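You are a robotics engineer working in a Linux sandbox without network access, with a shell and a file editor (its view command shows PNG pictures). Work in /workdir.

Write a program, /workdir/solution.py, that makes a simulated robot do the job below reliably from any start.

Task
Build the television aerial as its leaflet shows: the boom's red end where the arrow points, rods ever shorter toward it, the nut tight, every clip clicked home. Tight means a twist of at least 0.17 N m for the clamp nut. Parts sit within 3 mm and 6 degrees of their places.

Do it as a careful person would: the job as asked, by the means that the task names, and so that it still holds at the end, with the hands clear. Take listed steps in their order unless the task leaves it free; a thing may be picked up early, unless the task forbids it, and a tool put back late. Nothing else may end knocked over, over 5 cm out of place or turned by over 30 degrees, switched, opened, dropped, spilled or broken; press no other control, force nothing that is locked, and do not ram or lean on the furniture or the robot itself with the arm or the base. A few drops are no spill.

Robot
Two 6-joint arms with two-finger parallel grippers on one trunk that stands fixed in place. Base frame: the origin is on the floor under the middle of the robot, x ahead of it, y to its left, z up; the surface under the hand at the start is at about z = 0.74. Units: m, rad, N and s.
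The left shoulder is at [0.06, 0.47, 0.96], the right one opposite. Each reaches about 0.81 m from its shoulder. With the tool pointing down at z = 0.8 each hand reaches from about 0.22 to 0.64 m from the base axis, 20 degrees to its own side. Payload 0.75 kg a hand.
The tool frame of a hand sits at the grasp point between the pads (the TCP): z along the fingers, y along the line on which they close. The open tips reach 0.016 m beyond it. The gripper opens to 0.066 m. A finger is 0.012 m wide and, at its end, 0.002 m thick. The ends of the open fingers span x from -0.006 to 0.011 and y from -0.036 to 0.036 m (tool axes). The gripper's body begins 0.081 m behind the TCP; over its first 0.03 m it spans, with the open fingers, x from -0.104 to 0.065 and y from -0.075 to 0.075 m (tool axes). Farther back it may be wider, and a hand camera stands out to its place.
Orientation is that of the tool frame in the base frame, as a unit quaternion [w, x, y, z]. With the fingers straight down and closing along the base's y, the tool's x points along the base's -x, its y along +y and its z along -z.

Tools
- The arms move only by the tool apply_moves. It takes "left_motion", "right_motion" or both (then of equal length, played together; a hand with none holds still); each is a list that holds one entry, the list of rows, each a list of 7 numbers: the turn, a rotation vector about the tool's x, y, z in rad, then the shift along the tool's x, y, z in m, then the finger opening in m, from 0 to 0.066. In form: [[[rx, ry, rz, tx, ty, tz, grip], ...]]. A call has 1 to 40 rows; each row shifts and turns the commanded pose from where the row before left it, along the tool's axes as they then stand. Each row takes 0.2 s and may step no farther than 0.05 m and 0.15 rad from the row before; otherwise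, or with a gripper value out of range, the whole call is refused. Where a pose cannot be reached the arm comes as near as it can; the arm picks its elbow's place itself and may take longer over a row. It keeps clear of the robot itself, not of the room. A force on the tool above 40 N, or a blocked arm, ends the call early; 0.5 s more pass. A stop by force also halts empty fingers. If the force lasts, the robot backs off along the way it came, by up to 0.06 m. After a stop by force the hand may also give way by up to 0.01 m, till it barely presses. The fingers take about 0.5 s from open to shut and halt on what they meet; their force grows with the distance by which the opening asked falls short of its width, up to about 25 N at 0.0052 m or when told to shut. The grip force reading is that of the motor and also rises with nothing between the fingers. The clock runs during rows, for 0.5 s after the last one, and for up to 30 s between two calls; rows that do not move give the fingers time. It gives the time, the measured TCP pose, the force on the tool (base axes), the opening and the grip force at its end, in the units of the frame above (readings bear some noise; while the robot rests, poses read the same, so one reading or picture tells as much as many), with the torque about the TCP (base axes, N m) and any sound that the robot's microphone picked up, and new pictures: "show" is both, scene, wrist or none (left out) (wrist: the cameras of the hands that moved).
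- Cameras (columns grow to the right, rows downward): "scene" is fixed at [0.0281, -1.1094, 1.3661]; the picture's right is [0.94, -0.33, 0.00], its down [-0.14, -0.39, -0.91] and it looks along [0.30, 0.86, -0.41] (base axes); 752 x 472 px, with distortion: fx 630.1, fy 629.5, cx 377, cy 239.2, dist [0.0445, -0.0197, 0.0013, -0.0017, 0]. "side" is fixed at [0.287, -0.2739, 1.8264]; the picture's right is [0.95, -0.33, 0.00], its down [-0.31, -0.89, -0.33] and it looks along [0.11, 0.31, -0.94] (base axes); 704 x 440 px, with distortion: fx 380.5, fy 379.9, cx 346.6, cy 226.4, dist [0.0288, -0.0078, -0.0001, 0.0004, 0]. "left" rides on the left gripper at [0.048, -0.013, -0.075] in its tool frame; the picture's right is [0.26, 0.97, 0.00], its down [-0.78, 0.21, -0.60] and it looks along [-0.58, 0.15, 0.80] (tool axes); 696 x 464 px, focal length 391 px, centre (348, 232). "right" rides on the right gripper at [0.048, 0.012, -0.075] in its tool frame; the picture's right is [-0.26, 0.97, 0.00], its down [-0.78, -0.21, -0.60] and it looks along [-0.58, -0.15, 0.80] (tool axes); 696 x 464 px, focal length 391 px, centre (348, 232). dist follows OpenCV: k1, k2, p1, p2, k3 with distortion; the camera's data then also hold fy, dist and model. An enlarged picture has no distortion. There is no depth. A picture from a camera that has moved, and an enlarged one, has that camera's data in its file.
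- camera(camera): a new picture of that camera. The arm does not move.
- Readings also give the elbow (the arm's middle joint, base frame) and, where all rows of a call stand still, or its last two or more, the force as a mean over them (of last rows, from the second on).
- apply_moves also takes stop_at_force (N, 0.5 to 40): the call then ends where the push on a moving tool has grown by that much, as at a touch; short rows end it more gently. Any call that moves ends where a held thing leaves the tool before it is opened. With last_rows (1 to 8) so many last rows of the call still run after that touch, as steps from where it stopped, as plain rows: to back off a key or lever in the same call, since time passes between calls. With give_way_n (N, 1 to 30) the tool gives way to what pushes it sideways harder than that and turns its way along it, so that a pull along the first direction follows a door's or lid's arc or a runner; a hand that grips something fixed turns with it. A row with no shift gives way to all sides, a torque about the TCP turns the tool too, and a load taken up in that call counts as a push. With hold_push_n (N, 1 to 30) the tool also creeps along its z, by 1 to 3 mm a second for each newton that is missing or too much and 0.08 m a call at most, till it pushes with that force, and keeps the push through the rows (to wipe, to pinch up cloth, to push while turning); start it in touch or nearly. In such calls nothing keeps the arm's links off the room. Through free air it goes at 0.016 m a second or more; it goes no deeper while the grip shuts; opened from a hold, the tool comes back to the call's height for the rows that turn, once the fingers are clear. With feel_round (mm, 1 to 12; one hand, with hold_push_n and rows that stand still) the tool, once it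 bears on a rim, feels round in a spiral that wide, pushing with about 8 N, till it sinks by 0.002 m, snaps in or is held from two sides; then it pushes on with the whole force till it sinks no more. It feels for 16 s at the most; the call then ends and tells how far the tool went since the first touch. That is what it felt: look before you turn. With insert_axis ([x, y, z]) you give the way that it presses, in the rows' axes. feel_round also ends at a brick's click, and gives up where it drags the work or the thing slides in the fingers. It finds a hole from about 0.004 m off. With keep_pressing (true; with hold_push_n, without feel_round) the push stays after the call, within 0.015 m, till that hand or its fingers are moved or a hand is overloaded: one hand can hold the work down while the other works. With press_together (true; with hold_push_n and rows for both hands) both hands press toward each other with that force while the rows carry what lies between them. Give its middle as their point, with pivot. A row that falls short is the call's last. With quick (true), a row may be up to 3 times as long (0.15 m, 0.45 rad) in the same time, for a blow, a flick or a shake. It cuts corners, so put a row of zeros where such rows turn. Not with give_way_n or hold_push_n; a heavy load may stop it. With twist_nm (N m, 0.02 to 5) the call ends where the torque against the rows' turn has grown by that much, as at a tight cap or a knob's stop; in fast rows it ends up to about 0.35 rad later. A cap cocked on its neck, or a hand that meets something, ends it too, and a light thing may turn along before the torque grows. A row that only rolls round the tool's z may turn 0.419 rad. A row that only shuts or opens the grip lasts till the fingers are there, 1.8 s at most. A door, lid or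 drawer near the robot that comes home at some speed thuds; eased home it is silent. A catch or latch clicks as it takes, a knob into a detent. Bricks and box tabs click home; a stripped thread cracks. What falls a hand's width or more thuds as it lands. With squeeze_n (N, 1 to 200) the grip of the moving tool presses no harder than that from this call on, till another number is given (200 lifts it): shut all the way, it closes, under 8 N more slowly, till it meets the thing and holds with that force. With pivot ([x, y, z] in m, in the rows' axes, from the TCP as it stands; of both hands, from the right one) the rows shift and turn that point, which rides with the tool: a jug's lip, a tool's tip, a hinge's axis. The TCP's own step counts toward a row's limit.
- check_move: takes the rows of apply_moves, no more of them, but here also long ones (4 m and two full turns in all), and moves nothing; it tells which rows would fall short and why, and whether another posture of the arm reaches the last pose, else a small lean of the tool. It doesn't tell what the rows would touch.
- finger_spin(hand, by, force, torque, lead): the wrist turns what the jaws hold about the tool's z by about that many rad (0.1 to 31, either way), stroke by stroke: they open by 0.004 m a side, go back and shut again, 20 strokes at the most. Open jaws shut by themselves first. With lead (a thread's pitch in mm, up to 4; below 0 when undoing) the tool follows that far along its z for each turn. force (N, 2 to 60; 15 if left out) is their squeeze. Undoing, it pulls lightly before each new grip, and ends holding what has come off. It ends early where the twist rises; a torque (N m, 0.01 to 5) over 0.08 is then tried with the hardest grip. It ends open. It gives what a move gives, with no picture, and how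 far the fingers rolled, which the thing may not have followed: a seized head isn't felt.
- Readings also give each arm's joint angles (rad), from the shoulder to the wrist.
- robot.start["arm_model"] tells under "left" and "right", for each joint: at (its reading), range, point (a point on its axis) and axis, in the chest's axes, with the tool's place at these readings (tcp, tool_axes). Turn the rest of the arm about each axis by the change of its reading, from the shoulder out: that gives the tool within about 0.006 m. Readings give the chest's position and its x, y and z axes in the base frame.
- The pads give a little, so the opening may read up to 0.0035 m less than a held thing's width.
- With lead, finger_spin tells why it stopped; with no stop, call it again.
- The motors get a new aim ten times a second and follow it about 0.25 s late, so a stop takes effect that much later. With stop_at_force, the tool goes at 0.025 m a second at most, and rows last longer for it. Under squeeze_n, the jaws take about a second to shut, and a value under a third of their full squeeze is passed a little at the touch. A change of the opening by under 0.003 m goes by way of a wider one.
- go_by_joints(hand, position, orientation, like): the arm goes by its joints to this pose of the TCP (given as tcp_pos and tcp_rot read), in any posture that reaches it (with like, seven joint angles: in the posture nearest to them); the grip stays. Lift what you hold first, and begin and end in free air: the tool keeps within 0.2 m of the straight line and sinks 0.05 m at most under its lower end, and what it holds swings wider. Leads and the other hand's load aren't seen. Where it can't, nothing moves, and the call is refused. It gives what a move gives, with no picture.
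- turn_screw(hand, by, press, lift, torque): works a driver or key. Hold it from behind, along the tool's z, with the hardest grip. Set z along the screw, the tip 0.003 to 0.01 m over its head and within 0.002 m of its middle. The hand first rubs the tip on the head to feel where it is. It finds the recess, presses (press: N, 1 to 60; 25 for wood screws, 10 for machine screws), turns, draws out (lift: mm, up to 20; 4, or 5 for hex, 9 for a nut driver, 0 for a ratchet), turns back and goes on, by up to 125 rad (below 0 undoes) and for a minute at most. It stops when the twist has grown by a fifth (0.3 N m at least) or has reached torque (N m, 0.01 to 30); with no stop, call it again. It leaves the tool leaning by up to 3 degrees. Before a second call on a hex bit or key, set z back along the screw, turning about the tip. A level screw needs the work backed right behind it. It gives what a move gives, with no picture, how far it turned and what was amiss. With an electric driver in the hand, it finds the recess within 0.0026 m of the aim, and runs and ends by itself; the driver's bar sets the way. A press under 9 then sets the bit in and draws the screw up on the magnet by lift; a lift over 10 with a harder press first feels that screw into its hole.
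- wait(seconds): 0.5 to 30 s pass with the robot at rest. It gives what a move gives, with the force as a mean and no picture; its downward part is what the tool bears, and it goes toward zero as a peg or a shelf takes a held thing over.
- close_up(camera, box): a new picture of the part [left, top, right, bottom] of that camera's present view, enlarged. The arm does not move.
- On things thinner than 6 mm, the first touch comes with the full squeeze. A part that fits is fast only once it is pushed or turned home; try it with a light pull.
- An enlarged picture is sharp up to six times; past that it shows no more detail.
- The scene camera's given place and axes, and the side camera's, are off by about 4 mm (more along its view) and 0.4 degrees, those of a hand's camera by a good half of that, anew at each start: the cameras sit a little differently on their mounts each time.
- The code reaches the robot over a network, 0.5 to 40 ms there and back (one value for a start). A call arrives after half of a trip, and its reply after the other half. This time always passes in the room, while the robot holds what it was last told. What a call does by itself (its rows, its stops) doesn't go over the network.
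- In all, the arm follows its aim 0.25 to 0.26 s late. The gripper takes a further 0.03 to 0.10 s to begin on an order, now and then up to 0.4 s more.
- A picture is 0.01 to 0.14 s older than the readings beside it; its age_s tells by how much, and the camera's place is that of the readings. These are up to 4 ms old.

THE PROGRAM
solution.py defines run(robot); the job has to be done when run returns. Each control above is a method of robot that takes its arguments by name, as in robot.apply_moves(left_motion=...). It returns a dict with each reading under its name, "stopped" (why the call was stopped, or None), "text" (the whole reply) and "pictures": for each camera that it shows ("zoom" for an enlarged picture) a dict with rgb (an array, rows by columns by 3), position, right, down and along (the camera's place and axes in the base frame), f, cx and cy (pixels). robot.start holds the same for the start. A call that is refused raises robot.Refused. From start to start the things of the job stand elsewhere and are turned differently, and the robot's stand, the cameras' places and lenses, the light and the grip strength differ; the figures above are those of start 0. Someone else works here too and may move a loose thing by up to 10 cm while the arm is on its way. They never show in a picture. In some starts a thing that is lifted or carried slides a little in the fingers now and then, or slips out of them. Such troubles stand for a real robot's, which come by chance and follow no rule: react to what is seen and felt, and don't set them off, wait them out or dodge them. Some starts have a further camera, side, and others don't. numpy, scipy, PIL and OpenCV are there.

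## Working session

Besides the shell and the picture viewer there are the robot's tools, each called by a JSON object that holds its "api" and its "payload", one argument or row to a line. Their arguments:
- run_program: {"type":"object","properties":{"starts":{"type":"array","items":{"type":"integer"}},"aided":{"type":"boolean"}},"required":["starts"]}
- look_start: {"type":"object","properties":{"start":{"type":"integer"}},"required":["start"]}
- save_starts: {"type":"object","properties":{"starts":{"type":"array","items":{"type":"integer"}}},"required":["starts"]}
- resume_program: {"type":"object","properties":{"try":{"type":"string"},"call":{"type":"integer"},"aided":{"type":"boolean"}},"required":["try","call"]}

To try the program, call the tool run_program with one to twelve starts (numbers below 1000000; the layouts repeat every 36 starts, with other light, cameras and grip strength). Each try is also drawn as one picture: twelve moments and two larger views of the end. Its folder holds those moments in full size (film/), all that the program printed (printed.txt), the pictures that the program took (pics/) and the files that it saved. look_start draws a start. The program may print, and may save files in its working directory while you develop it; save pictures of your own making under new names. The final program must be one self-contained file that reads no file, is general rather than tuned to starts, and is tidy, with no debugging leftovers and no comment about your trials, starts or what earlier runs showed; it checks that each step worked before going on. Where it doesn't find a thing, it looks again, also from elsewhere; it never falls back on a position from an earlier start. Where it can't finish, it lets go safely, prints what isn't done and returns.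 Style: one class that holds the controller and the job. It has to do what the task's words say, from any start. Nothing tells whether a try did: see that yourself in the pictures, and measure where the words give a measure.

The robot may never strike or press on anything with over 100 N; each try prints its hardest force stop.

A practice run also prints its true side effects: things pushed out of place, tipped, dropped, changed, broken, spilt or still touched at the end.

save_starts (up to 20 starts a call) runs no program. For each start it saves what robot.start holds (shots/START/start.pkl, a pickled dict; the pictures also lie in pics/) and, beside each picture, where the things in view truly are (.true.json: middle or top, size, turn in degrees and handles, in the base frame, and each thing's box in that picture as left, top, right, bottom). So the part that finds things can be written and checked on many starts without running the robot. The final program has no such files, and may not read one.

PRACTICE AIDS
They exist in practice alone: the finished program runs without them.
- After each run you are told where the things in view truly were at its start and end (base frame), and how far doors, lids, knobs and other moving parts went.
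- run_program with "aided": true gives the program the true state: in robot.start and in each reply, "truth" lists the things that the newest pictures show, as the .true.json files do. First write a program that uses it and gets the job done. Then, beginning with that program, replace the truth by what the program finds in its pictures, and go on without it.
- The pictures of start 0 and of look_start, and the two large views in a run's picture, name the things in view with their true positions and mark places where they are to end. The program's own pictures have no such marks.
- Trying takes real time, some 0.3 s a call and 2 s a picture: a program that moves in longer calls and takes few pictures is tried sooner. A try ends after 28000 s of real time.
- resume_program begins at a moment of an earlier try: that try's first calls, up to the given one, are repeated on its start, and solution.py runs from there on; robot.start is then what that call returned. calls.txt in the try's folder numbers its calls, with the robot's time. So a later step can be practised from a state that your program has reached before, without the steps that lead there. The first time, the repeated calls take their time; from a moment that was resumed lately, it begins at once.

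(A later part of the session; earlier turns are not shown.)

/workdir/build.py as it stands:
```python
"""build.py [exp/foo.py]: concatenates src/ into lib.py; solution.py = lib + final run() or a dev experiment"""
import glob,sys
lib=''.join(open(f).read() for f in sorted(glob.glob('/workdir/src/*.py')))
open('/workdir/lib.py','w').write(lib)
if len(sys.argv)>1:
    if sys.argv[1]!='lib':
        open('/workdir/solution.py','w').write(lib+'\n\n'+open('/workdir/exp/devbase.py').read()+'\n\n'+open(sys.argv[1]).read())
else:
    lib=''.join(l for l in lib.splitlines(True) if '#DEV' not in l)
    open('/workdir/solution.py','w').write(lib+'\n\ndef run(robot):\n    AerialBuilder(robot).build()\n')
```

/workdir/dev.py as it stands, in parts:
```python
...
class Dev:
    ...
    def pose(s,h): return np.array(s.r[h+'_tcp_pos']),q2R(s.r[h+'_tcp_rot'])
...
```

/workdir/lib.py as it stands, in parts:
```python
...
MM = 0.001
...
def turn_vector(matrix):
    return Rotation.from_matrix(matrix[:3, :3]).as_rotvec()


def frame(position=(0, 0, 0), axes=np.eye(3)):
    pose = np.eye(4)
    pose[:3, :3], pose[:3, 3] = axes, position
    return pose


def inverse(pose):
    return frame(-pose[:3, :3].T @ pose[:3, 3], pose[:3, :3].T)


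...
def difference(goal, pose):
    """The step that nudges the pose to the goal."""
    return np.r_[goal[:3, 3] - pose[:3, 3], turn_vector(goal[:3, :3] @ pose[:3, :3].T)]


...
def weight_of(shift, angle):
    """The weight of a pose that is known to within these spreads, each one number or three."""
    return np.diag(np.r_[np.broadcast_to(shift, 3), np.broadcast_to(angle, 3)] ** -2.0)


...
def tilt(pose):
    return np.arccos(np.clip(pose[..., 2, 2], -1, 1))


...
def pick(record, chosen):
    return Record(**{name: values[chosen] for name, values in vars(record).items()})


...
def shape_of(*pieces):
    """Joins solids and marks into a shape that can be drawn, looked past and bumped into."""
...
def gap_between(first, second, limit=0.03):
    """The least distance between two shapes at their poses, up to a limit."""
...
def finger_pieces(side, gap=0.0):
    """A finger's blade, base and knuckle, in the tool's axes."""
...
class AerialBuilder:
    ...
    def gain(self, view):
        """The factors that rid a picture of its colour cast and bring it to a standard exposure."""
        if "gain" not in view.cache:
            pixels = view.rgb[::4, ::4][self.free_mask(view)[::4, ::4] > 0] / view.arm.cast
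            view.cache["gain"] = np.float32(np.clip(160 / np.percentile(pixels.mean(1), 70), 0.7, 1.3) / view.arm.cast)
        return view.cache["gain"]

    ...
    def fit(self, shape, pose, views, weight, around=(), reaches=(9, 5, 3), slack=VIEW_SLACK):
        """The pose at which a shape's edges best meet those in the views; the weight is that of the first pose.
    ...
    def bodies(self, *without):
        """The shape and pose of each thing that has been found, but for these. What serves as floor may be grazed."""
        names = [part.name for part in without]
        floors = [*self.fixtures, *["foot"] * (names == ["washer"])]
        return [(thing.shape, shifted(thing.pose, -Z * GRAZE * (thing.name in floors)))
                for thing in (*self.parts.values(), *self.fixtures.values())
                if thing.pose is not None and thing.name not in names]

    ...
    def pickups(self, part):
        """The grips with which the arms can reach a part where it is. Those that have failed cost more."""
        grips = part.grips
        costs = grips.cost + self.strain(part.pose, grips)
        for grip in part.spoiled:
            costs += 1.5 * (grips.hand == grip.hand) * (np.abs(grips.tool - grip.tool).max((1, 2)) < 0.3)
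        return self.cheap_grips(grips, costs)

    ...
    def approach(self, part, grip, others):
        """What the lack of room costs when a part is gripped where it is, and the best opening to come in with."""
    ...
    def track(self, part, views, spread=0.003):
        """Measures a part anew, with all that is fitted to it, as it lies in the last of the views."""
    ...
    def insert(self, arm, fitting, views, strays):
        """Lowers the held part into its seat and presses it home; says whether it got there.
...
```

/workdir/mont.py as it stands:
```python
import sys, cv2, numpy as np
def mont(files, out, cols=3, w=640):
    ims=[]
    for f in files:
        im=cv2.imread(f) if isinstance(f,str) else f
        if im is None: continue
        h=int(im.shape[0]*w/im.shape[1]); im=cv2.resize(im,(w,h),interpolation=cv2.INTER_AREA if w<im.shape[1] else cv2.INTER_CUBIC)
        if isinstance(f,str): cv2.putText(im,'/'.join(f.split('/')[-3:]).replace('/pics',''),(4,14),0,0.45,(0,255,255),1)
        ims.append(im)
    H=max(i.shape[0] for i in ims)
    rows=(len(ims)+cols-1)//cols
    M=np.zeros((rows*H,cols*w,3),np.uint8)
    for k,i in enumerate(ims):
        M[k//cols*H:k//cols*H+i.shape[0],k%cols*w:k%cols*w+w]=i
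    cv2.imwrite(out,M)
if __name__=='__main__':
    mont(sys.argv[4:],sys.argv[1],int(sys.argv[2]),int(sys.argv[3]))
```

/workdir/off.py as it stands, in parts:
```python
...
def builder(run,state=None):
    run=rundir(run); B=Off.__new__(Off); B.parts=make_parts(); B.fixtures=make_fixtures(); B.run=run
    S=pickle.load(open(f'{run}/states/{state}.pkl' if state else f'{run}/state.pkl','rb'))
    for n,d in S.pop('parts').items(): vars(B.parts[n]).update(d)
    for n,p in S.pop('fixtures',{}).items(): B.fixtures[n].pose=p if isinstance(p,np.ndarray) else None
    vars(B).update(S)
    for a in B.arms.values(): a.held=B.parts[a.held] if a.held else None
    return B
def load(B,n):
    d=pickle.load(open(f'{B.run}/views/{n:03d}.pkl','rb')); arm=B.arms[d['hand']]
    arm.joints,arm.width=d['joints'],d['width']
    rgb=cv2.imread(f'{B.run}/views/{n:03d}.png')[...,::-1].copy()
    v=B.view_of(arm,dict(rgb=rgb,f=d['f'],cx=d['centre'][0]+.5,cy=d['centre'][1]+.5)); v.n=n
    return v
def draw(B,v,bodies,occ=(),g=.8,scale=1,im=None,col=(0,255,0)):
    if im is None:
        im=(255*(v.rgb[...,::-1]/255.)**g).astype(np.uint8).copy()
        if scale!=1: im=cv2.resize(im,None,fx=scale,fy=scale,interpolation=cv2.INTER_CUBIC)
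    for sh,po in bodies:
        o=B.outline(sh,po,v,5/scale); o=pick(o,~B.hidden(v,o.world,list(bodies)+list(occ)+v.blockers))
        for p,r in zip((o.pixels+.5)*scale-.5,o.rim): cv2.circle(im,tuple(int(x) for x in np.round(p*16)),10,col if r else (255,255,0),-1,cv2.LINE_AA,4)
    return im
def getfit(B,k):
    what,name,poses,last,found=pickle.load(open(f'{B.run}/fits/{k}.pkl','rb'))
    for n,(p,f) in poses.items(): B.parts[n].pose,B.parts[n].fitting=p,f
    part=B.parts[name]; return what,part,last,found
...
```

```bash
cd /workdir && export OMP_NUM_THREADS=1 && cat tips.py; python3 tips.py 045 director refl | awk '{print}' | sort -k6,6n | head -30; sed -n 60,140p src/50_survey.py
```

```text
from off import *
import re
for d in sorted(glob.glob(f'runs/{sys.argv[1]}_*')):
    B=builder(d); last=None; lows=0; out=[]
    for l in open(d+'/log.txt'):
        if '] seat ' in l: lows=0; rest=''
        m=re.search(r' f(\d+) hold (.*) v ',l)
        if m: last=int(m[1])
        m=re.search(r'sight .* \[(.*)\]',l)
        if m and float(m[1].split()[2])<2.5: lows+=1
        if '] rests' in l: rest='RESTS'
        if 'DONE' in l and any(k in l for k in sys.argv[2:]):
            what,part,la,found=getfit(B,last); v=pickle.load(open(f'{d}/views/{la[1][-1]:03d}.pkl','rb')); arm=B.arms[v['hand']]
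            tool=B.tool_pose(arm,v['joints']); rel=inverse(found.pose)@tool
            c=apply(rel,[[PAD_MIDDLE-.006,0,FINGER_END],[PAD_MIDDLE+.006,0,FINGER_END]])[:,2]*1e3
            out.append('%4.1f %4.1f lean %2.0f lows %2d %s %s %s'%(c.min(),c.max(),np.degrees(np.pi-tilt(rel)),lows,rest,d[9:],part.name))
    print('\n'.join(out))

11.7 11.8 lean  1 lows  0  start5 red director
12.2 13.8 lean  8 lows  0  start18 orange director
12.3 13.9 lean  8 lows  0  start40 yellow director
12.4 12.7 lean  1 lows  0  start18 grey director
13.1 16.3 lean 15 lows  0  start19 yellow director
13.3 17.8 lean 22 lows  0  start19 orange director
13.4 15.1 lean  8 lows  0  start15 grey director
13.6 15.2 lean  8 lows  0  start15 purple director
13.6 15.4 lean  8 lows  0  start15 orange director
13.9 14.2 lean  1 lows  0  start8 red director
14.1 18.9 lean 24 lows  0  start40 green director
14.2 17.5 lean 16 lows  0  start40 blue director
11.5 11.9 lean  2 lows  1  start16 red director
11.6 14.7 lean 15 lows  1  start16 grey director
11.7 11.7 lean  1 lows  1  start18 brown director
12.0 12.2 lean  1 lows  1  start15 red director
12.0 13.7 lean  8 lows  1  start19 green director
12.0 15.3 lean 16 lows  1  start5 yellow director
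12.1 12.2 lean  1 lows  1  start8 purple director
12.3 13.9 lean  8 lows  1  start5 blue director
12.4 12.4 lean  1 lows  1  start8 grey director
12.4 12.5 lean  0 lows  1  start18 high reflector
12.5 15.7 lean 16 lows  1  start8 yellow director
12.6 14.2 lean  8 lows  1  start16 orange director
12.7 14.4 lean  8 lows  1  start15 yellow director
12.9 17.7 lean 24 lows  1  start15 green director
13.0 14.7 lean  8 lows  1  start40 purple director
13.0 17.6 lean 22 lows  1  start16 yellow director
13.1 13.1 lean  0 lows  1  start16 brown director
                      for image in (cv2.cvtColor(view.rgb, cv2.COLOR_RGB2GRAY), self.free_mask(view)))
        points, codes = cv2.SIFT_create(1200, contrastThreshold=0.012).detectAndCompute(
            flat, cv2.erode(free, np.ones((15, 15))))
        if len(points) < 2:
            return None
        spots = np.array([point.pt for point in points]) - 0.25
        pixels = (cv2.perspectiveTransform(spots[None], warp)[0] - view.centre) / view.f
        return Record(codes=codes, rays=unit(np.c_[pixels, np.ones(len(pixels))]),
                      places=middle[:2] + (spots - half) * [scale, -scale],
                      angles=np.radians([point.angle for point in points]),
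                      sizes=np.array([point.size for point in points]))

    def match_features(self, views):
        """Pairs of views that show the same feature, with its ray in each."""
        found, pairs = [self.features(view) for view in views], []
        for i, a in enumerate(found):
            for j, b in enumerate(found[:i]):
                if a is None or b is None:
                    continue
                good = [(m.queryIdx, m.trainIdx) for m, n in cv2.BFMatcher().knnMatch(a.codes, b.codes, k=2)
                        if m.distance < 0.72 * n.distance]
                good = [(m, n) for m, n in good if np.linalg.norm(a.places[m] - b.places[n]) < 0.08
                        and abs(wrap(a.angles[m] - b.angles[n])) < 0.35 and a.sizes[m] < 12]
                if len(good) >= 5:
                    pairs += [(i, j, *a.rays[m], *b.rays[n]) for m, n in good[::len(good) // 50 + 1]]
        return np.array(pairs)

    def calibrate_hand(self, arm, views):
        """Finds the camera's colour cast, and its place on the hand from the fingers that it shows."""
        pixels = np.vstack([view.rgb[::6, ::6][self.free_mask(view)[::6, ::6] > 0] for view in views]) + 1.0
        hues = np.log(pixels / pixels.mean(1, keepdims=True))[(pixels.min(1) > 60) & (pixels.max(1) < 235)]
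        cast = np.median(hues, axis=0)
        for spread in (0.1, 0.06, 0.04, 0.03, 0.03):
            cast = np.average(hues, 0, np.exp(-0.5 * ((hues - cast) ** 2).sum(1) / spread ** 2))
        arm.cast = np.exp(cast)
        for view in views:
            self.gain(view)
        blades = shape_of(*[finger_pieces(side, arm.width / MM)[0] for side in (-1, 1)])
        in_hand = [Record(**{**vars(view), "camera": arm.mount, "blockers": []}) for view in views]
        found = self.fit(blades, np.eye(4), in_hand, weight_of(0.002, 0.003), reaches=(36, 18, 8, 3), slack=np.zeros(6))
        arm.mount = inverse(found.pose) @ arm.mount
        self.say('hand', arm.hand, arm.cast * 100, difference(found.pose, np.eye(4)) * 1e3, found.score)  #DEV

    def calibrate(self, views):
        """Finds the joint zeros and camera mounts at which the views agree with each other."""
        for arm in self.arms.values():
            self.calibrate_hand(arm, [view for view in views if view.arm is arm])
        pairs = self.match_features(views)
        if len(pairs) < 100:
            raise RuntimeError("the hand cameras show too little to calibrate the arms")
        first, second = pairs[:, 0].astype(int), pairs[:, 1].astype(int)
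        spread = np.tile(CALIBRATION_SPREAD, 2)

        def misses(values):
            each = dict(zip(HANDS, (values * spread).reshape(2, -1)))
            cameras = np.array([self.tool_pose(view.arm, view.joints, each[view.arm.hand])
                                @ self.camera_mount(view.arm, each[view.arm.hand]) for view in views])
            a = np.einsum("nij,nj->ni", cameras[first, :3, :3], pairs[:, 2:5])
            b = np.einsum("nij,nj->ni", cameras[second, :3, :3], pairs[:, 5:8])
            here, there = cameras[first, :3, 3], cameras[second, :3, 3]
            across_a, across_b = np.cross(there - here, a), np.cross(there - here, b)
            skew = (across_a * b).sum(1) / np.sqrt((across_a ** 2 + across_b ** 2).sum(1) + 1e-9)
            gap = (here + a * (TABLE + 0.01 - here[:, 2:]) / a[:, 2:]
                   - there - b * (TABLE + 0.01 - there[:, 2:]) / b[:, 2:])
            return np.r_[skew * views[0].f, gap[:, 0], gap[:, 1]]

        values = np.concatenate([arm.calibration for arm in self.arms.values()]) / spread
        for pixels, metres in ((12, 0.02), (5, 0.01), (2, 0.01), (1, 0.05), (0.6, 0.5)):
            now = misses(values)
            slopes = np.array([misses(values + 0.01 * step) - now for step in np.eye(len(values))]).T / 0.01
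            scale = np.repeat([pixels, metres, metres], len(pairs))
            change = np.zeros(len(values))
            for _ in range(8):
                weighted = slopes.T / (scale ** 2 + (now + slopes @ change) ** 2) * 0.3
                change = -np.linalg.solve(weighted @ slopes + np.eye(len(values)), weighted @ now + values)
            values = values + change
        for arm, calibration in zip(self.arms.values(), (values * spread).reshape(2, -1)):
            arm.calibration = calibration
        for view in views:
            self.locate(view)
        self.say('calibrated', len(pairs), np.median(np.abs(misses(values)[:len(pairs)])))  #DEV
```

```bash
cd /workdir && export OMP_NUM_THREADS=1 && python3 tips.py 045 director refl > tmp/t45.txt; grep RESTS tmp/t45.txt; sort -n tmp/t45.txt | grep -v '^$' | head -12; grep -n " hold brown\|hold orange" runs/045_start8/log.txt | sed -n '18,22p;40,44p' | cut -c1-110; grep "hand \(left\|right\)" runs/045_start{8,16,5}/log.txt | cut -c1-150
```

```text
 8.2  9.3 lean  5 lows 10 RESTS start16 purple director
11.9 13.6 lean  8 lows 14 RESTS start8 brown director
12.1 13.7 lean  8 lows 14 RESTS start8 orange director
 8.2  9.3 lean  5 lows 10 RESTS start16 purple director
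11.0 11.1 lean  0 lows  2  start5 high reflector
11.5 11.9 lean  2 lows  1  start16 red director
11.6 14.7 lean 15 lows  1  start16 grey director
11.7 11.7 lean  1 lows  1  start18 brown director
11.7 11.8 lean  1 lows  0  start5 red director
11.7 13.4 lean  8 lows  2  start5 orange director
11.9 12.5 lean  3 lows  2  start18 red director
11.9 13.6 lean  8 lows 14 RESTS start8 brown director
12.0 12.2 lean  1 lows  1  start15 red director
12.0 13.7 lean  8 lows  1  start19 green director
12.0 15.3 lean 16 lows  1  start5 yellow director
316:[709.4 c338]  f160 hold brown director v [131] 0.48 of 223 [-0.  -0.   0.   0.6 -0.  -0.1]
319:[710.9 c340]  f162 hold brown director v [132] 0.49 of 218 [-0.   0.   0.  -2.8 -1.2 -0.4]
322:[712.4 c342]  f164 hold brown director v [133] 0.50 of 221 [ 0.1 -0.  -0.   1.3  1.7  0.5]
325:[713.9 c344]  f166 hold brown director v [134] 0.49 of 222 [-0.   0.   0.   1.5 -0.7 -0.5]
328:[715.5 c346]  f168 hold brown director v [135] 0.50 of 221 [ 0.   0.  -0.  -1.3  0.9  0.3]
401:[777.6 c400]  f210 hold orange director v [159] 0.57 of 203 [-0.  -0.   0.   0.7 -0.1 -0.3]
404:[779.1 c402]  f212 hold orange director v [160] 0.58 of 207 [-0.  -0.  -0.   0.1 -1.3  0.2]
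407:[780.6 c404]  f214 hold orange director v [161] 0.59 of 206 [-0.  -0.   0.  -0.2  0.9  0.3]
runs/045_start8/log.txt:[39.5 c15] hand left [103.7 101.1  95.2] [ 1.  -1.1 -3.4 -2.2 -2.6 -0.8] 0.606
runs/045_start8/log.txt:[39.5 c15] hand right [104.3  99.9  95.7] [-3.6 -1.8  3.3 -7.4  2.3 -4.9] 0.425
runs/045_start16/log.txt:[40.0 c15] hand left [101.1 100.1  98.8] [ 1.3 -0.4 -0.   2.  -0.4  1.1] 0.608
runs/045_start16/log.txt:[40.0 c15] hand right [101.3 100.4  98.3] [ 2.6  1.4  0.2 -0.4 -3.1 -2.1] 0.603
runs/045_start5/log.txt:[39.8 c15] hand left [103.9 101.9  94.2] [-1.4  2.7  2.8 -0.2 -6.3 -1.8] 0.613
runs/045_start5/log.txt:[39.8 c15] hand right [102.6 101.5  95.9] [ 0.4 -2.3 -0.2  1.1 -1.4  0.8] 0.612
```

```bash
cd /workdir && export OMP_NUM_THREADS=1 && grep -H "hand \(left\|right\) \[" runs/0{33,38,44,45}_*/log.txt | awk '{print $NF, $0}' | sort -n | head -8 | cut -c1-140; sed -n 1,50p src/50_survey.py; ls runs/045_start8/pics | head -8
```

```text
0.304 runs/033_start10/log.txt:[40.0 c15] hand right [106.7  99.5  93.8] [ 5.4  3.1 -1.9 -9.8  7.4 12.6] 0.304
0.361 runs/044_start10/log.txt:[39.4 c15] hand right [106.7  99.5  93.8] [  6.2   3.1  -2.1 -17.9  11.   -8.4] 0.361
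0.425 runs/045_start8/log.txt:[39.5 c15] hand right [104.3  99.9  95.7] [-3.6 -1.8  3.3 -7.4  2.3 -4.9] 0.425
0.471 runs/044_start8/log.txt:[39.7 c15] hand right [104.3  99.9  95.7] [-3.8 -2.2  3.7  0.5 -0.5 -4. ] 0.471
0.552 runs/033_start8/log.txt:[39.5 c15] hand right [104.3  99.9  95.7] [-4.  -2.4  4.4 -1.9  0.  -6. ] 0.552
0.559 runs/044_start9/log.txt:[40.9 c15] hand right [100.3 100.8  98.9] [-5.  -4.   3.3  4.3 -2.5  0.3] 0.559
0.561 runs/033_start9/log.txt:[41.3 c15] hand right [100.3 100.8  98.9] [-5.  -4.   3.3  4.3 -2.5  0.3] 0.561
0.564 runs/033_start18/log.txt:[40.1 c15] hand right [102.9  99.4  97.7] [-4.   0.2  1.6 -1.7 -4.  -2. ] 0.564

    # -------------------------------------------------- pictures, calibration

    def view_of(self, arm, picture):
        """A picture, with what is needed to project into it."""
        view = Record(arm=arm, joints=arm.joints, width=arm.width, f=picture["f"],
                      rgb=np.ascontiguousarray(picture["rgb"], np.uint8),
                      centre=np.array([picture["cx"], picture["cy"]]) - 0.5,
                      size=np.array(picture["rgb"].shape[1::-1]), cache={})
        self.locate(view)
        return view

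    def locate(self, view):
        view.tool = self.tool_pose(view.arm, view.joints)
        view.camera = view.tool @ self.camera_mount(view.arm)
        view.blockers = self.fingers(view.tool, view.width)

    def photograph(self, arm):
        return self.view_of(arm, self.robot.camera(camera=arm.hand)["pictures"][arm.hand])

    @staticmethod
    def project(view, points):
        local = (points - view.camera[:3, 3]) @ view.camera[:3, :3]
        return local[..., :2] / np.maximum(local[..., 2:], 0.005) * view.f + view.centre

    @staticmethod
    def cast(view, pixels, height):
        """Where the rays through these pixels are at a height."""
        pixels = (np.asarray(pixels, float) - view.centre) / view.f
        rays = np.concatenate([pixels, np.ones_like(pixels[..., :1])], -1) @ view.camera[:3, :3].T
        return view.camera[:3, 3] + rays * (height - view.camera[2, 3]) / np.minimum(rays[..., 2:], -0.05)

    def viewpoint(self, arm, target, distance, yaw, lean=0.0):
        """The tool pose that has the target in the open part of the picture."""
        axes = turn(Z * yaw) @ turn(-Y * lean) @ DOWN
        return frame(target - axes @ apply(arm.mount, [0, -0.12 * distance, distance]), axes)

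    def survey(self, farther=0.0, turned=0.0):
        """Looks over the bench with both hands, from varied postures."""
        views = []
        for index in range(len(SURVEY)):
            paths = {}
            stations = SURVEY[index], SURVEY[index - len(SURVEY) // 2]
            for arm, (x, y, distance, yaw, lean) in zip(self.arms.values(), stations):
                target = np.array([x, arm.side * y, TABLE])
                goal = self.viewpoint(arm, target, distance + farther, -arm.side * (yaw + turned), lean)
                paths[arm.hand] = self.trace(arm, [goal])
            self.follow(paths, show="wrist")
            views += [self.view_of(arm, self.reply["pictures"][hand]) for hand, arm in self.arms.items()]
        return views
000_left.json
000_left.png
000_right.json
000_right.png
000_scene.json
000_scene.png
000_side.json
000_side.png
```

```bash
cd /workdir && export OMP_NUM_THREADS=1 && python3 build.py lib && cat > tmp/h1.py <<'E'
import sys; sys.path.insert(0,'/workdir')
from off import *
def nominal(hand):
    s=1 if hand=='right' else -1
    ax=np.array([[-0.26*s,0.97,0],[-0.78,-0.21*s,-0.6],[-0.58,-0.15*s,0.8]]).T
    return frame([0.048,0.0125*s,-0.075],Rotation.from_matrix(ax).as_matrix())
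def setup(run,hand):
    B=builder(run); arm=B.arms[hand]; views=[load(B,n) for n in range(hand=='right',28,2)]
    for v in views: B.gain(v)
    blades = shape_of(*[finger_pieces(side, views[0].width / MM)[0] for side in (-1, 1)])
    return B,arm,views,blades
if __name__=='__main__':
  ims=[]
  for run,hand in (('045_start8','right'),('044_start10','right'),('044_start9','right'),('045_start5','right')):
    B,arm,views,blades=setup(run,hand)
    ih=[Record(**{**vars(v),'camera':arm.mount,'blockers':[]}) for v in views]
    ims.append(draw(B,ih[3],[(blades,np.eye(4))],g=.5,scale=1.3))
    print(run,difference(arm.mount,nominal(hand))*1e3)
  mont(ims,'tmp/m.png',2,900)
E
python3 tmp/h1.py
```

```text
045_start8 [ 3.28  1.59 -2.49  7.27  0.86  2.03]
044_start10 [-5.11 -0.47  3.23 20.64 -8.99  5.9 ]
044_start9 [ 3.98  2.47 -3.2  -0.63  4.5  -0.62]
045_start5 [-1.    1.05  0.29  0.74  1.95 -2.93]
```

View /workdir/tmp/m.png

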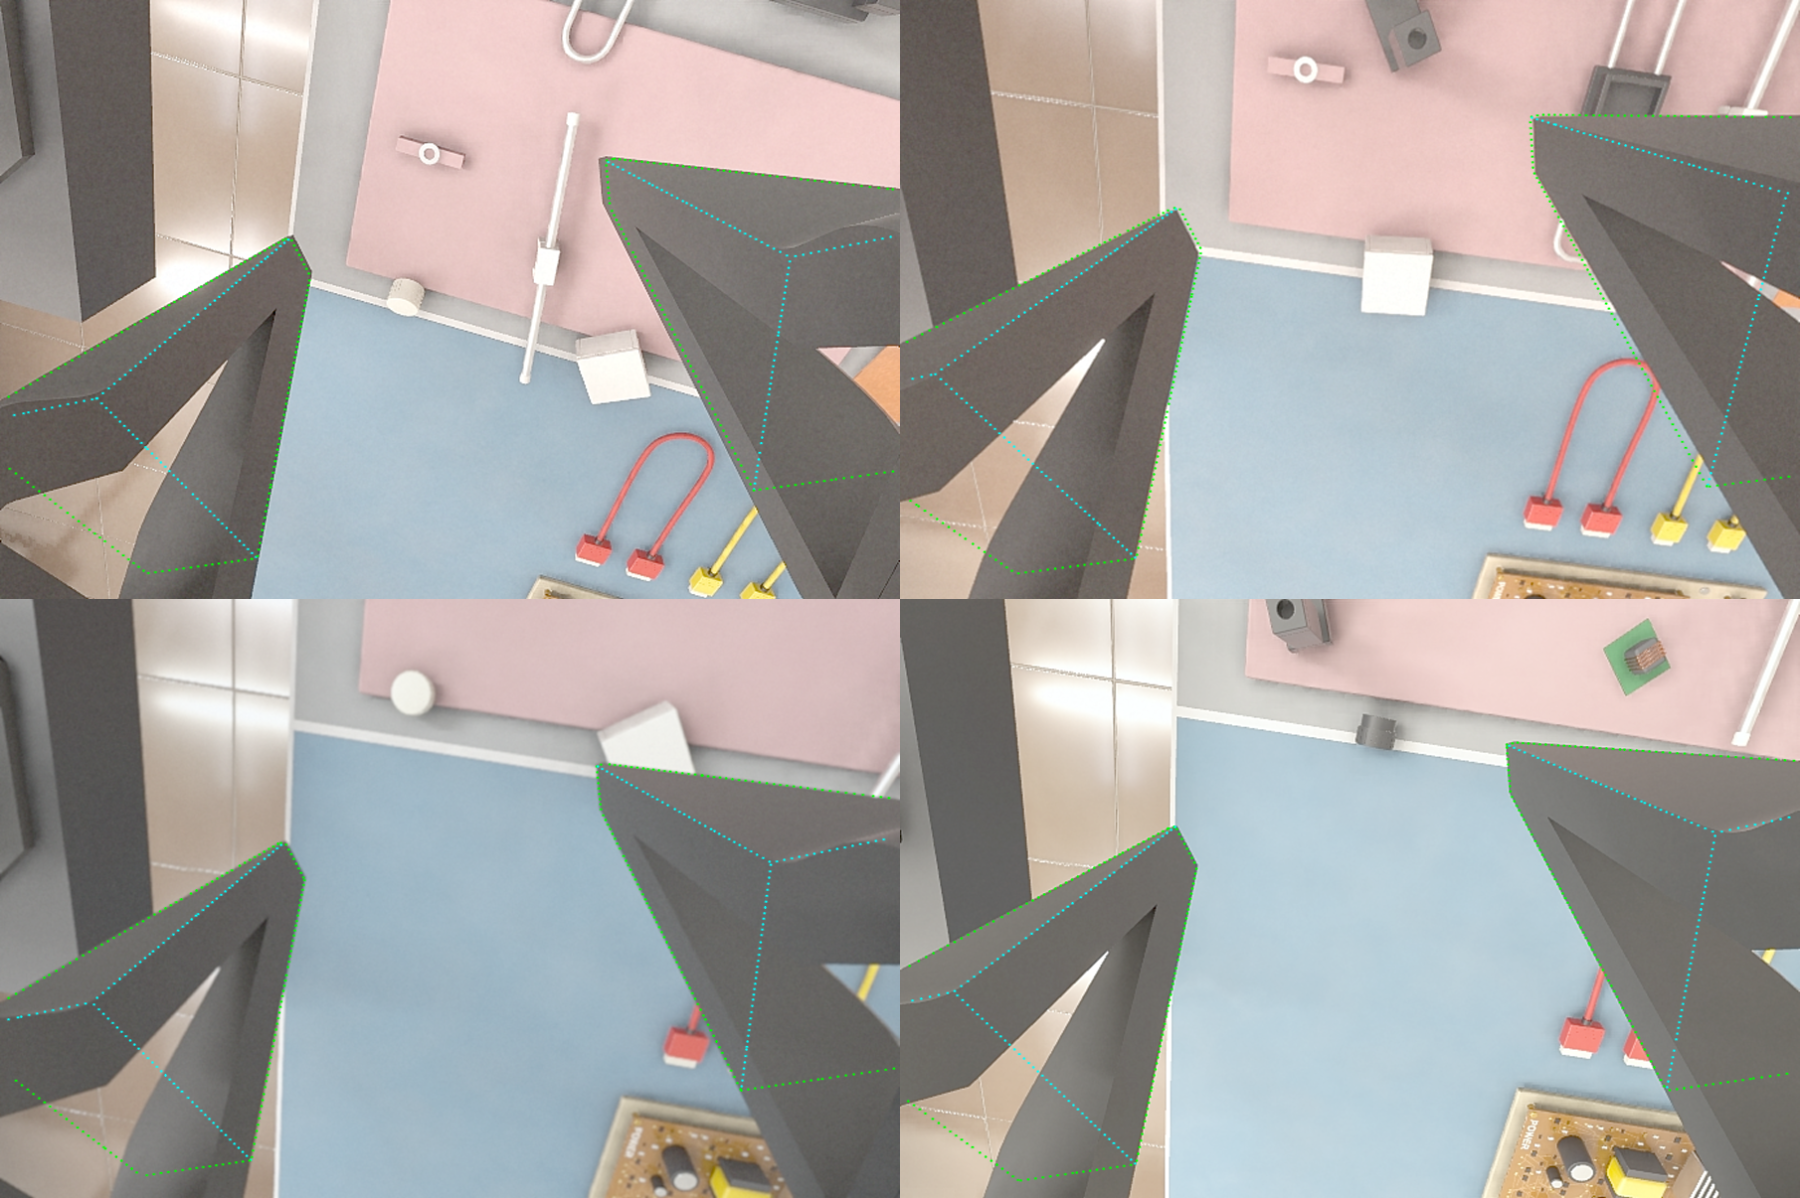

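```bash
cd /workdir && export OMP_NUM_THREADS=1 && cat > tmp/h2.py <<'E'
import sys; sys.path.insert(0,'/workdir'); sys.path.insert(0,'/workdir/tmp')
from h1 import *
for run,hand in (('045_start8','right'),('044_start10','right'),('044_start9','right'),('045_start5','right'),('045_start18','right'),('045_start8','left')):
    B,arm,views,blades=setup(run,hand); m=nominal(hand); t=time.time()
    ih=[Record(**{**vars(v),'camera':m,'blockers':[]}) for v in views]
    out=[]
    for s in [np.zeros(3),*np.eye(3)*.004,*np.eye(3)*-.004]:
        f=B.fit(blades,frame(s),ih[::3],weight_of(0.004,0.003),reaches=(36,18,8,3),slack=np.zeros(6)); out.append(f)
    best=max(out,key=lambda f:f.score)
    g=B.fit(blades,best.pose,ih,weight_of(0.004,0.003),reaches=(8,5,3),slack=np.zeros(6))
    print(run,hand,np.array([f.score for f in out]),'%.2f'%g.score,difference(g.pose,np.eye(4))*1e3,difference(inverse(g.pose)@m,arm.mount)*1e3,'%.1fs'%(time.time()-t))
E
python3 tmp/h2.py
```

```text
045_start8 right [0.57 0.51 0.52 0.58 0.55 0.57 0.52] 0.58 [-4.23 -1.54  5.77 -1.37 -0.94 -2.08] [ 0.84  0.17 -3.31 -5.9   0.07  0.05] 0.4s
044_start10 right [0.55 0.53 0.55 0.45 0.15 0.16 0.58] 0.61 [ 6.01  2.65 -4.34 -1.41 -2.57  0.94] [ -1.07  -2.12   1.02 -19.23  11.57  -6.81] 0.4s
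044_start9 right [0.57 0.57 0.41 0.57 0.58 0.57 0.57] 0.56 [-4.38 -2.57  3.27  1.2  -3.92  0.97] [ 0.12 -0.05 -0.3  -0.57 -0.58 -0.35] 0.4s
045_start5 right [0.62 0.62 0.62 0.62 0.62 0.62 0.62] 0.61 [ 0.91 -1.13 -0.46 -0.63 -2.2   2.91] [-0.04 -0.01  0.07 -0.11  0.26  0.02] 0.4s
045_start18 right [0.53 0.54 0.53 0.54 0.54 0.54 0.45] 0.57 [-4.07  1.17  1.49 -3.34 -5.43 -0.61] [ 0.09  0.05 -0.16  0.35 -0.72  0.12] 0.4s
045_start8 left [0.6  0.58 0.58 0.54 0.61 0.6  0.62] 0.63 [ 1.8  -2.22 -4.05  0.61 -6.44 -0.61] [-0.23  0.02  0.84  0.05  0.98 -0.25] 0.4s
```

```bash
cd /workdir && export OMP_NUM_THREADS=1 && cat > tmp/b2.py <<'E'
import sys; sys.path.insert(0,'/workdir')
from off import *
B=builder('045_start8')
for k in (353,372):
    what,part,last,found=getfit(B,k); v=load(B,last[1][-1]); p0=part.pose
    try: B.track(part,[v],0.004)
    except RuntimeError as e: print(e)
    print(difference(part.pose,p0)*1e3)
for st in (117,122):
    try: B=builder('045_start8',st)
    except Exception as e: print(e); continue
    b=B.parts['boom']; print(b.pose[:3,3]*1e3,turn_vector(b.pose)*57.3,tilt(b.pose),B.table)
    for n,p in B.parts.items():
        if p is not b and gap_between((b.shape,b.pose),(p.shape,p.pose),0.05)<0.05: print(n,gap_between((b.shape,b.pose),(p.shape,p.pose),0.05))
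    g=B.pickups(b); print(len(g.cost), [round(float(B.approach(b,pick(g,i),B.bodies(b))[0]),1) for i in range(min(12,len(g.cost)))])
E
python3 tmp/b2.py; ls runs/045_start8/states | sort -n | sed -n 5,12p | tr '\n' ' '; grep "find boom\|seat boom\|shift" runs/045_start8/log.txt | head
```

```text
track foot [298.] [490.] [ 0.43 -0.13  0.16  1.19 -1.33 -1.82]
[ 0.43 -0.13  0.16  1.19 -1.33 -1.82]
track foot [300.] [482.] [ 0.57 -1.08 -0.27  6.94 -1.3  -1.67]
[ 0.57 -1.08 -0.27  6.94 -1.3  -1.67]
[269.4  -78.09 740.67] [  0.17  -0.01 -91.63] 0.002662871903633137 0.7402568650253027
0 []
[Errno 2] No such file or directory: '/workdir/runs/045_start8/states/122.pkl'
71.pkl 82.pkl 102.pkl 117.pkl 144.pkl 165.pkl 183.pkl 273.pkl [39.5 c15]  f4 find boom v [26, 27] 0.79 of 0 [0.]
[39.5 c15] shift dipole right 0.287 [ 510.8 -478.1  748.3] -150
[97.2 c29] shift red director left 1.9 [332.8  45.9 740.3] -29.7
[128.3 c43] shift orange director right 1.88 [ 385.1 -353.8  740.3] 150
[155.3 c56] shift purple director left 2.84 [457.2 146.6 748.3] 90.3
[188.8 c71] shift foot right 0.66 [405.  -70.  740.3] 90
[246.4 c102] shift red director right 1.32 [ 509.5 -253.1  740.3] -120
[284.7 c122]  f63 find boom v [67, 68] 0.79 of 260 [0.]
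[284.7 c122] seat boom right 1.07 [  -1.5    0.3 -100. ]
[632.0 c287] shift brown director left 1.47 [307.7  70.7 740.3] -180
```

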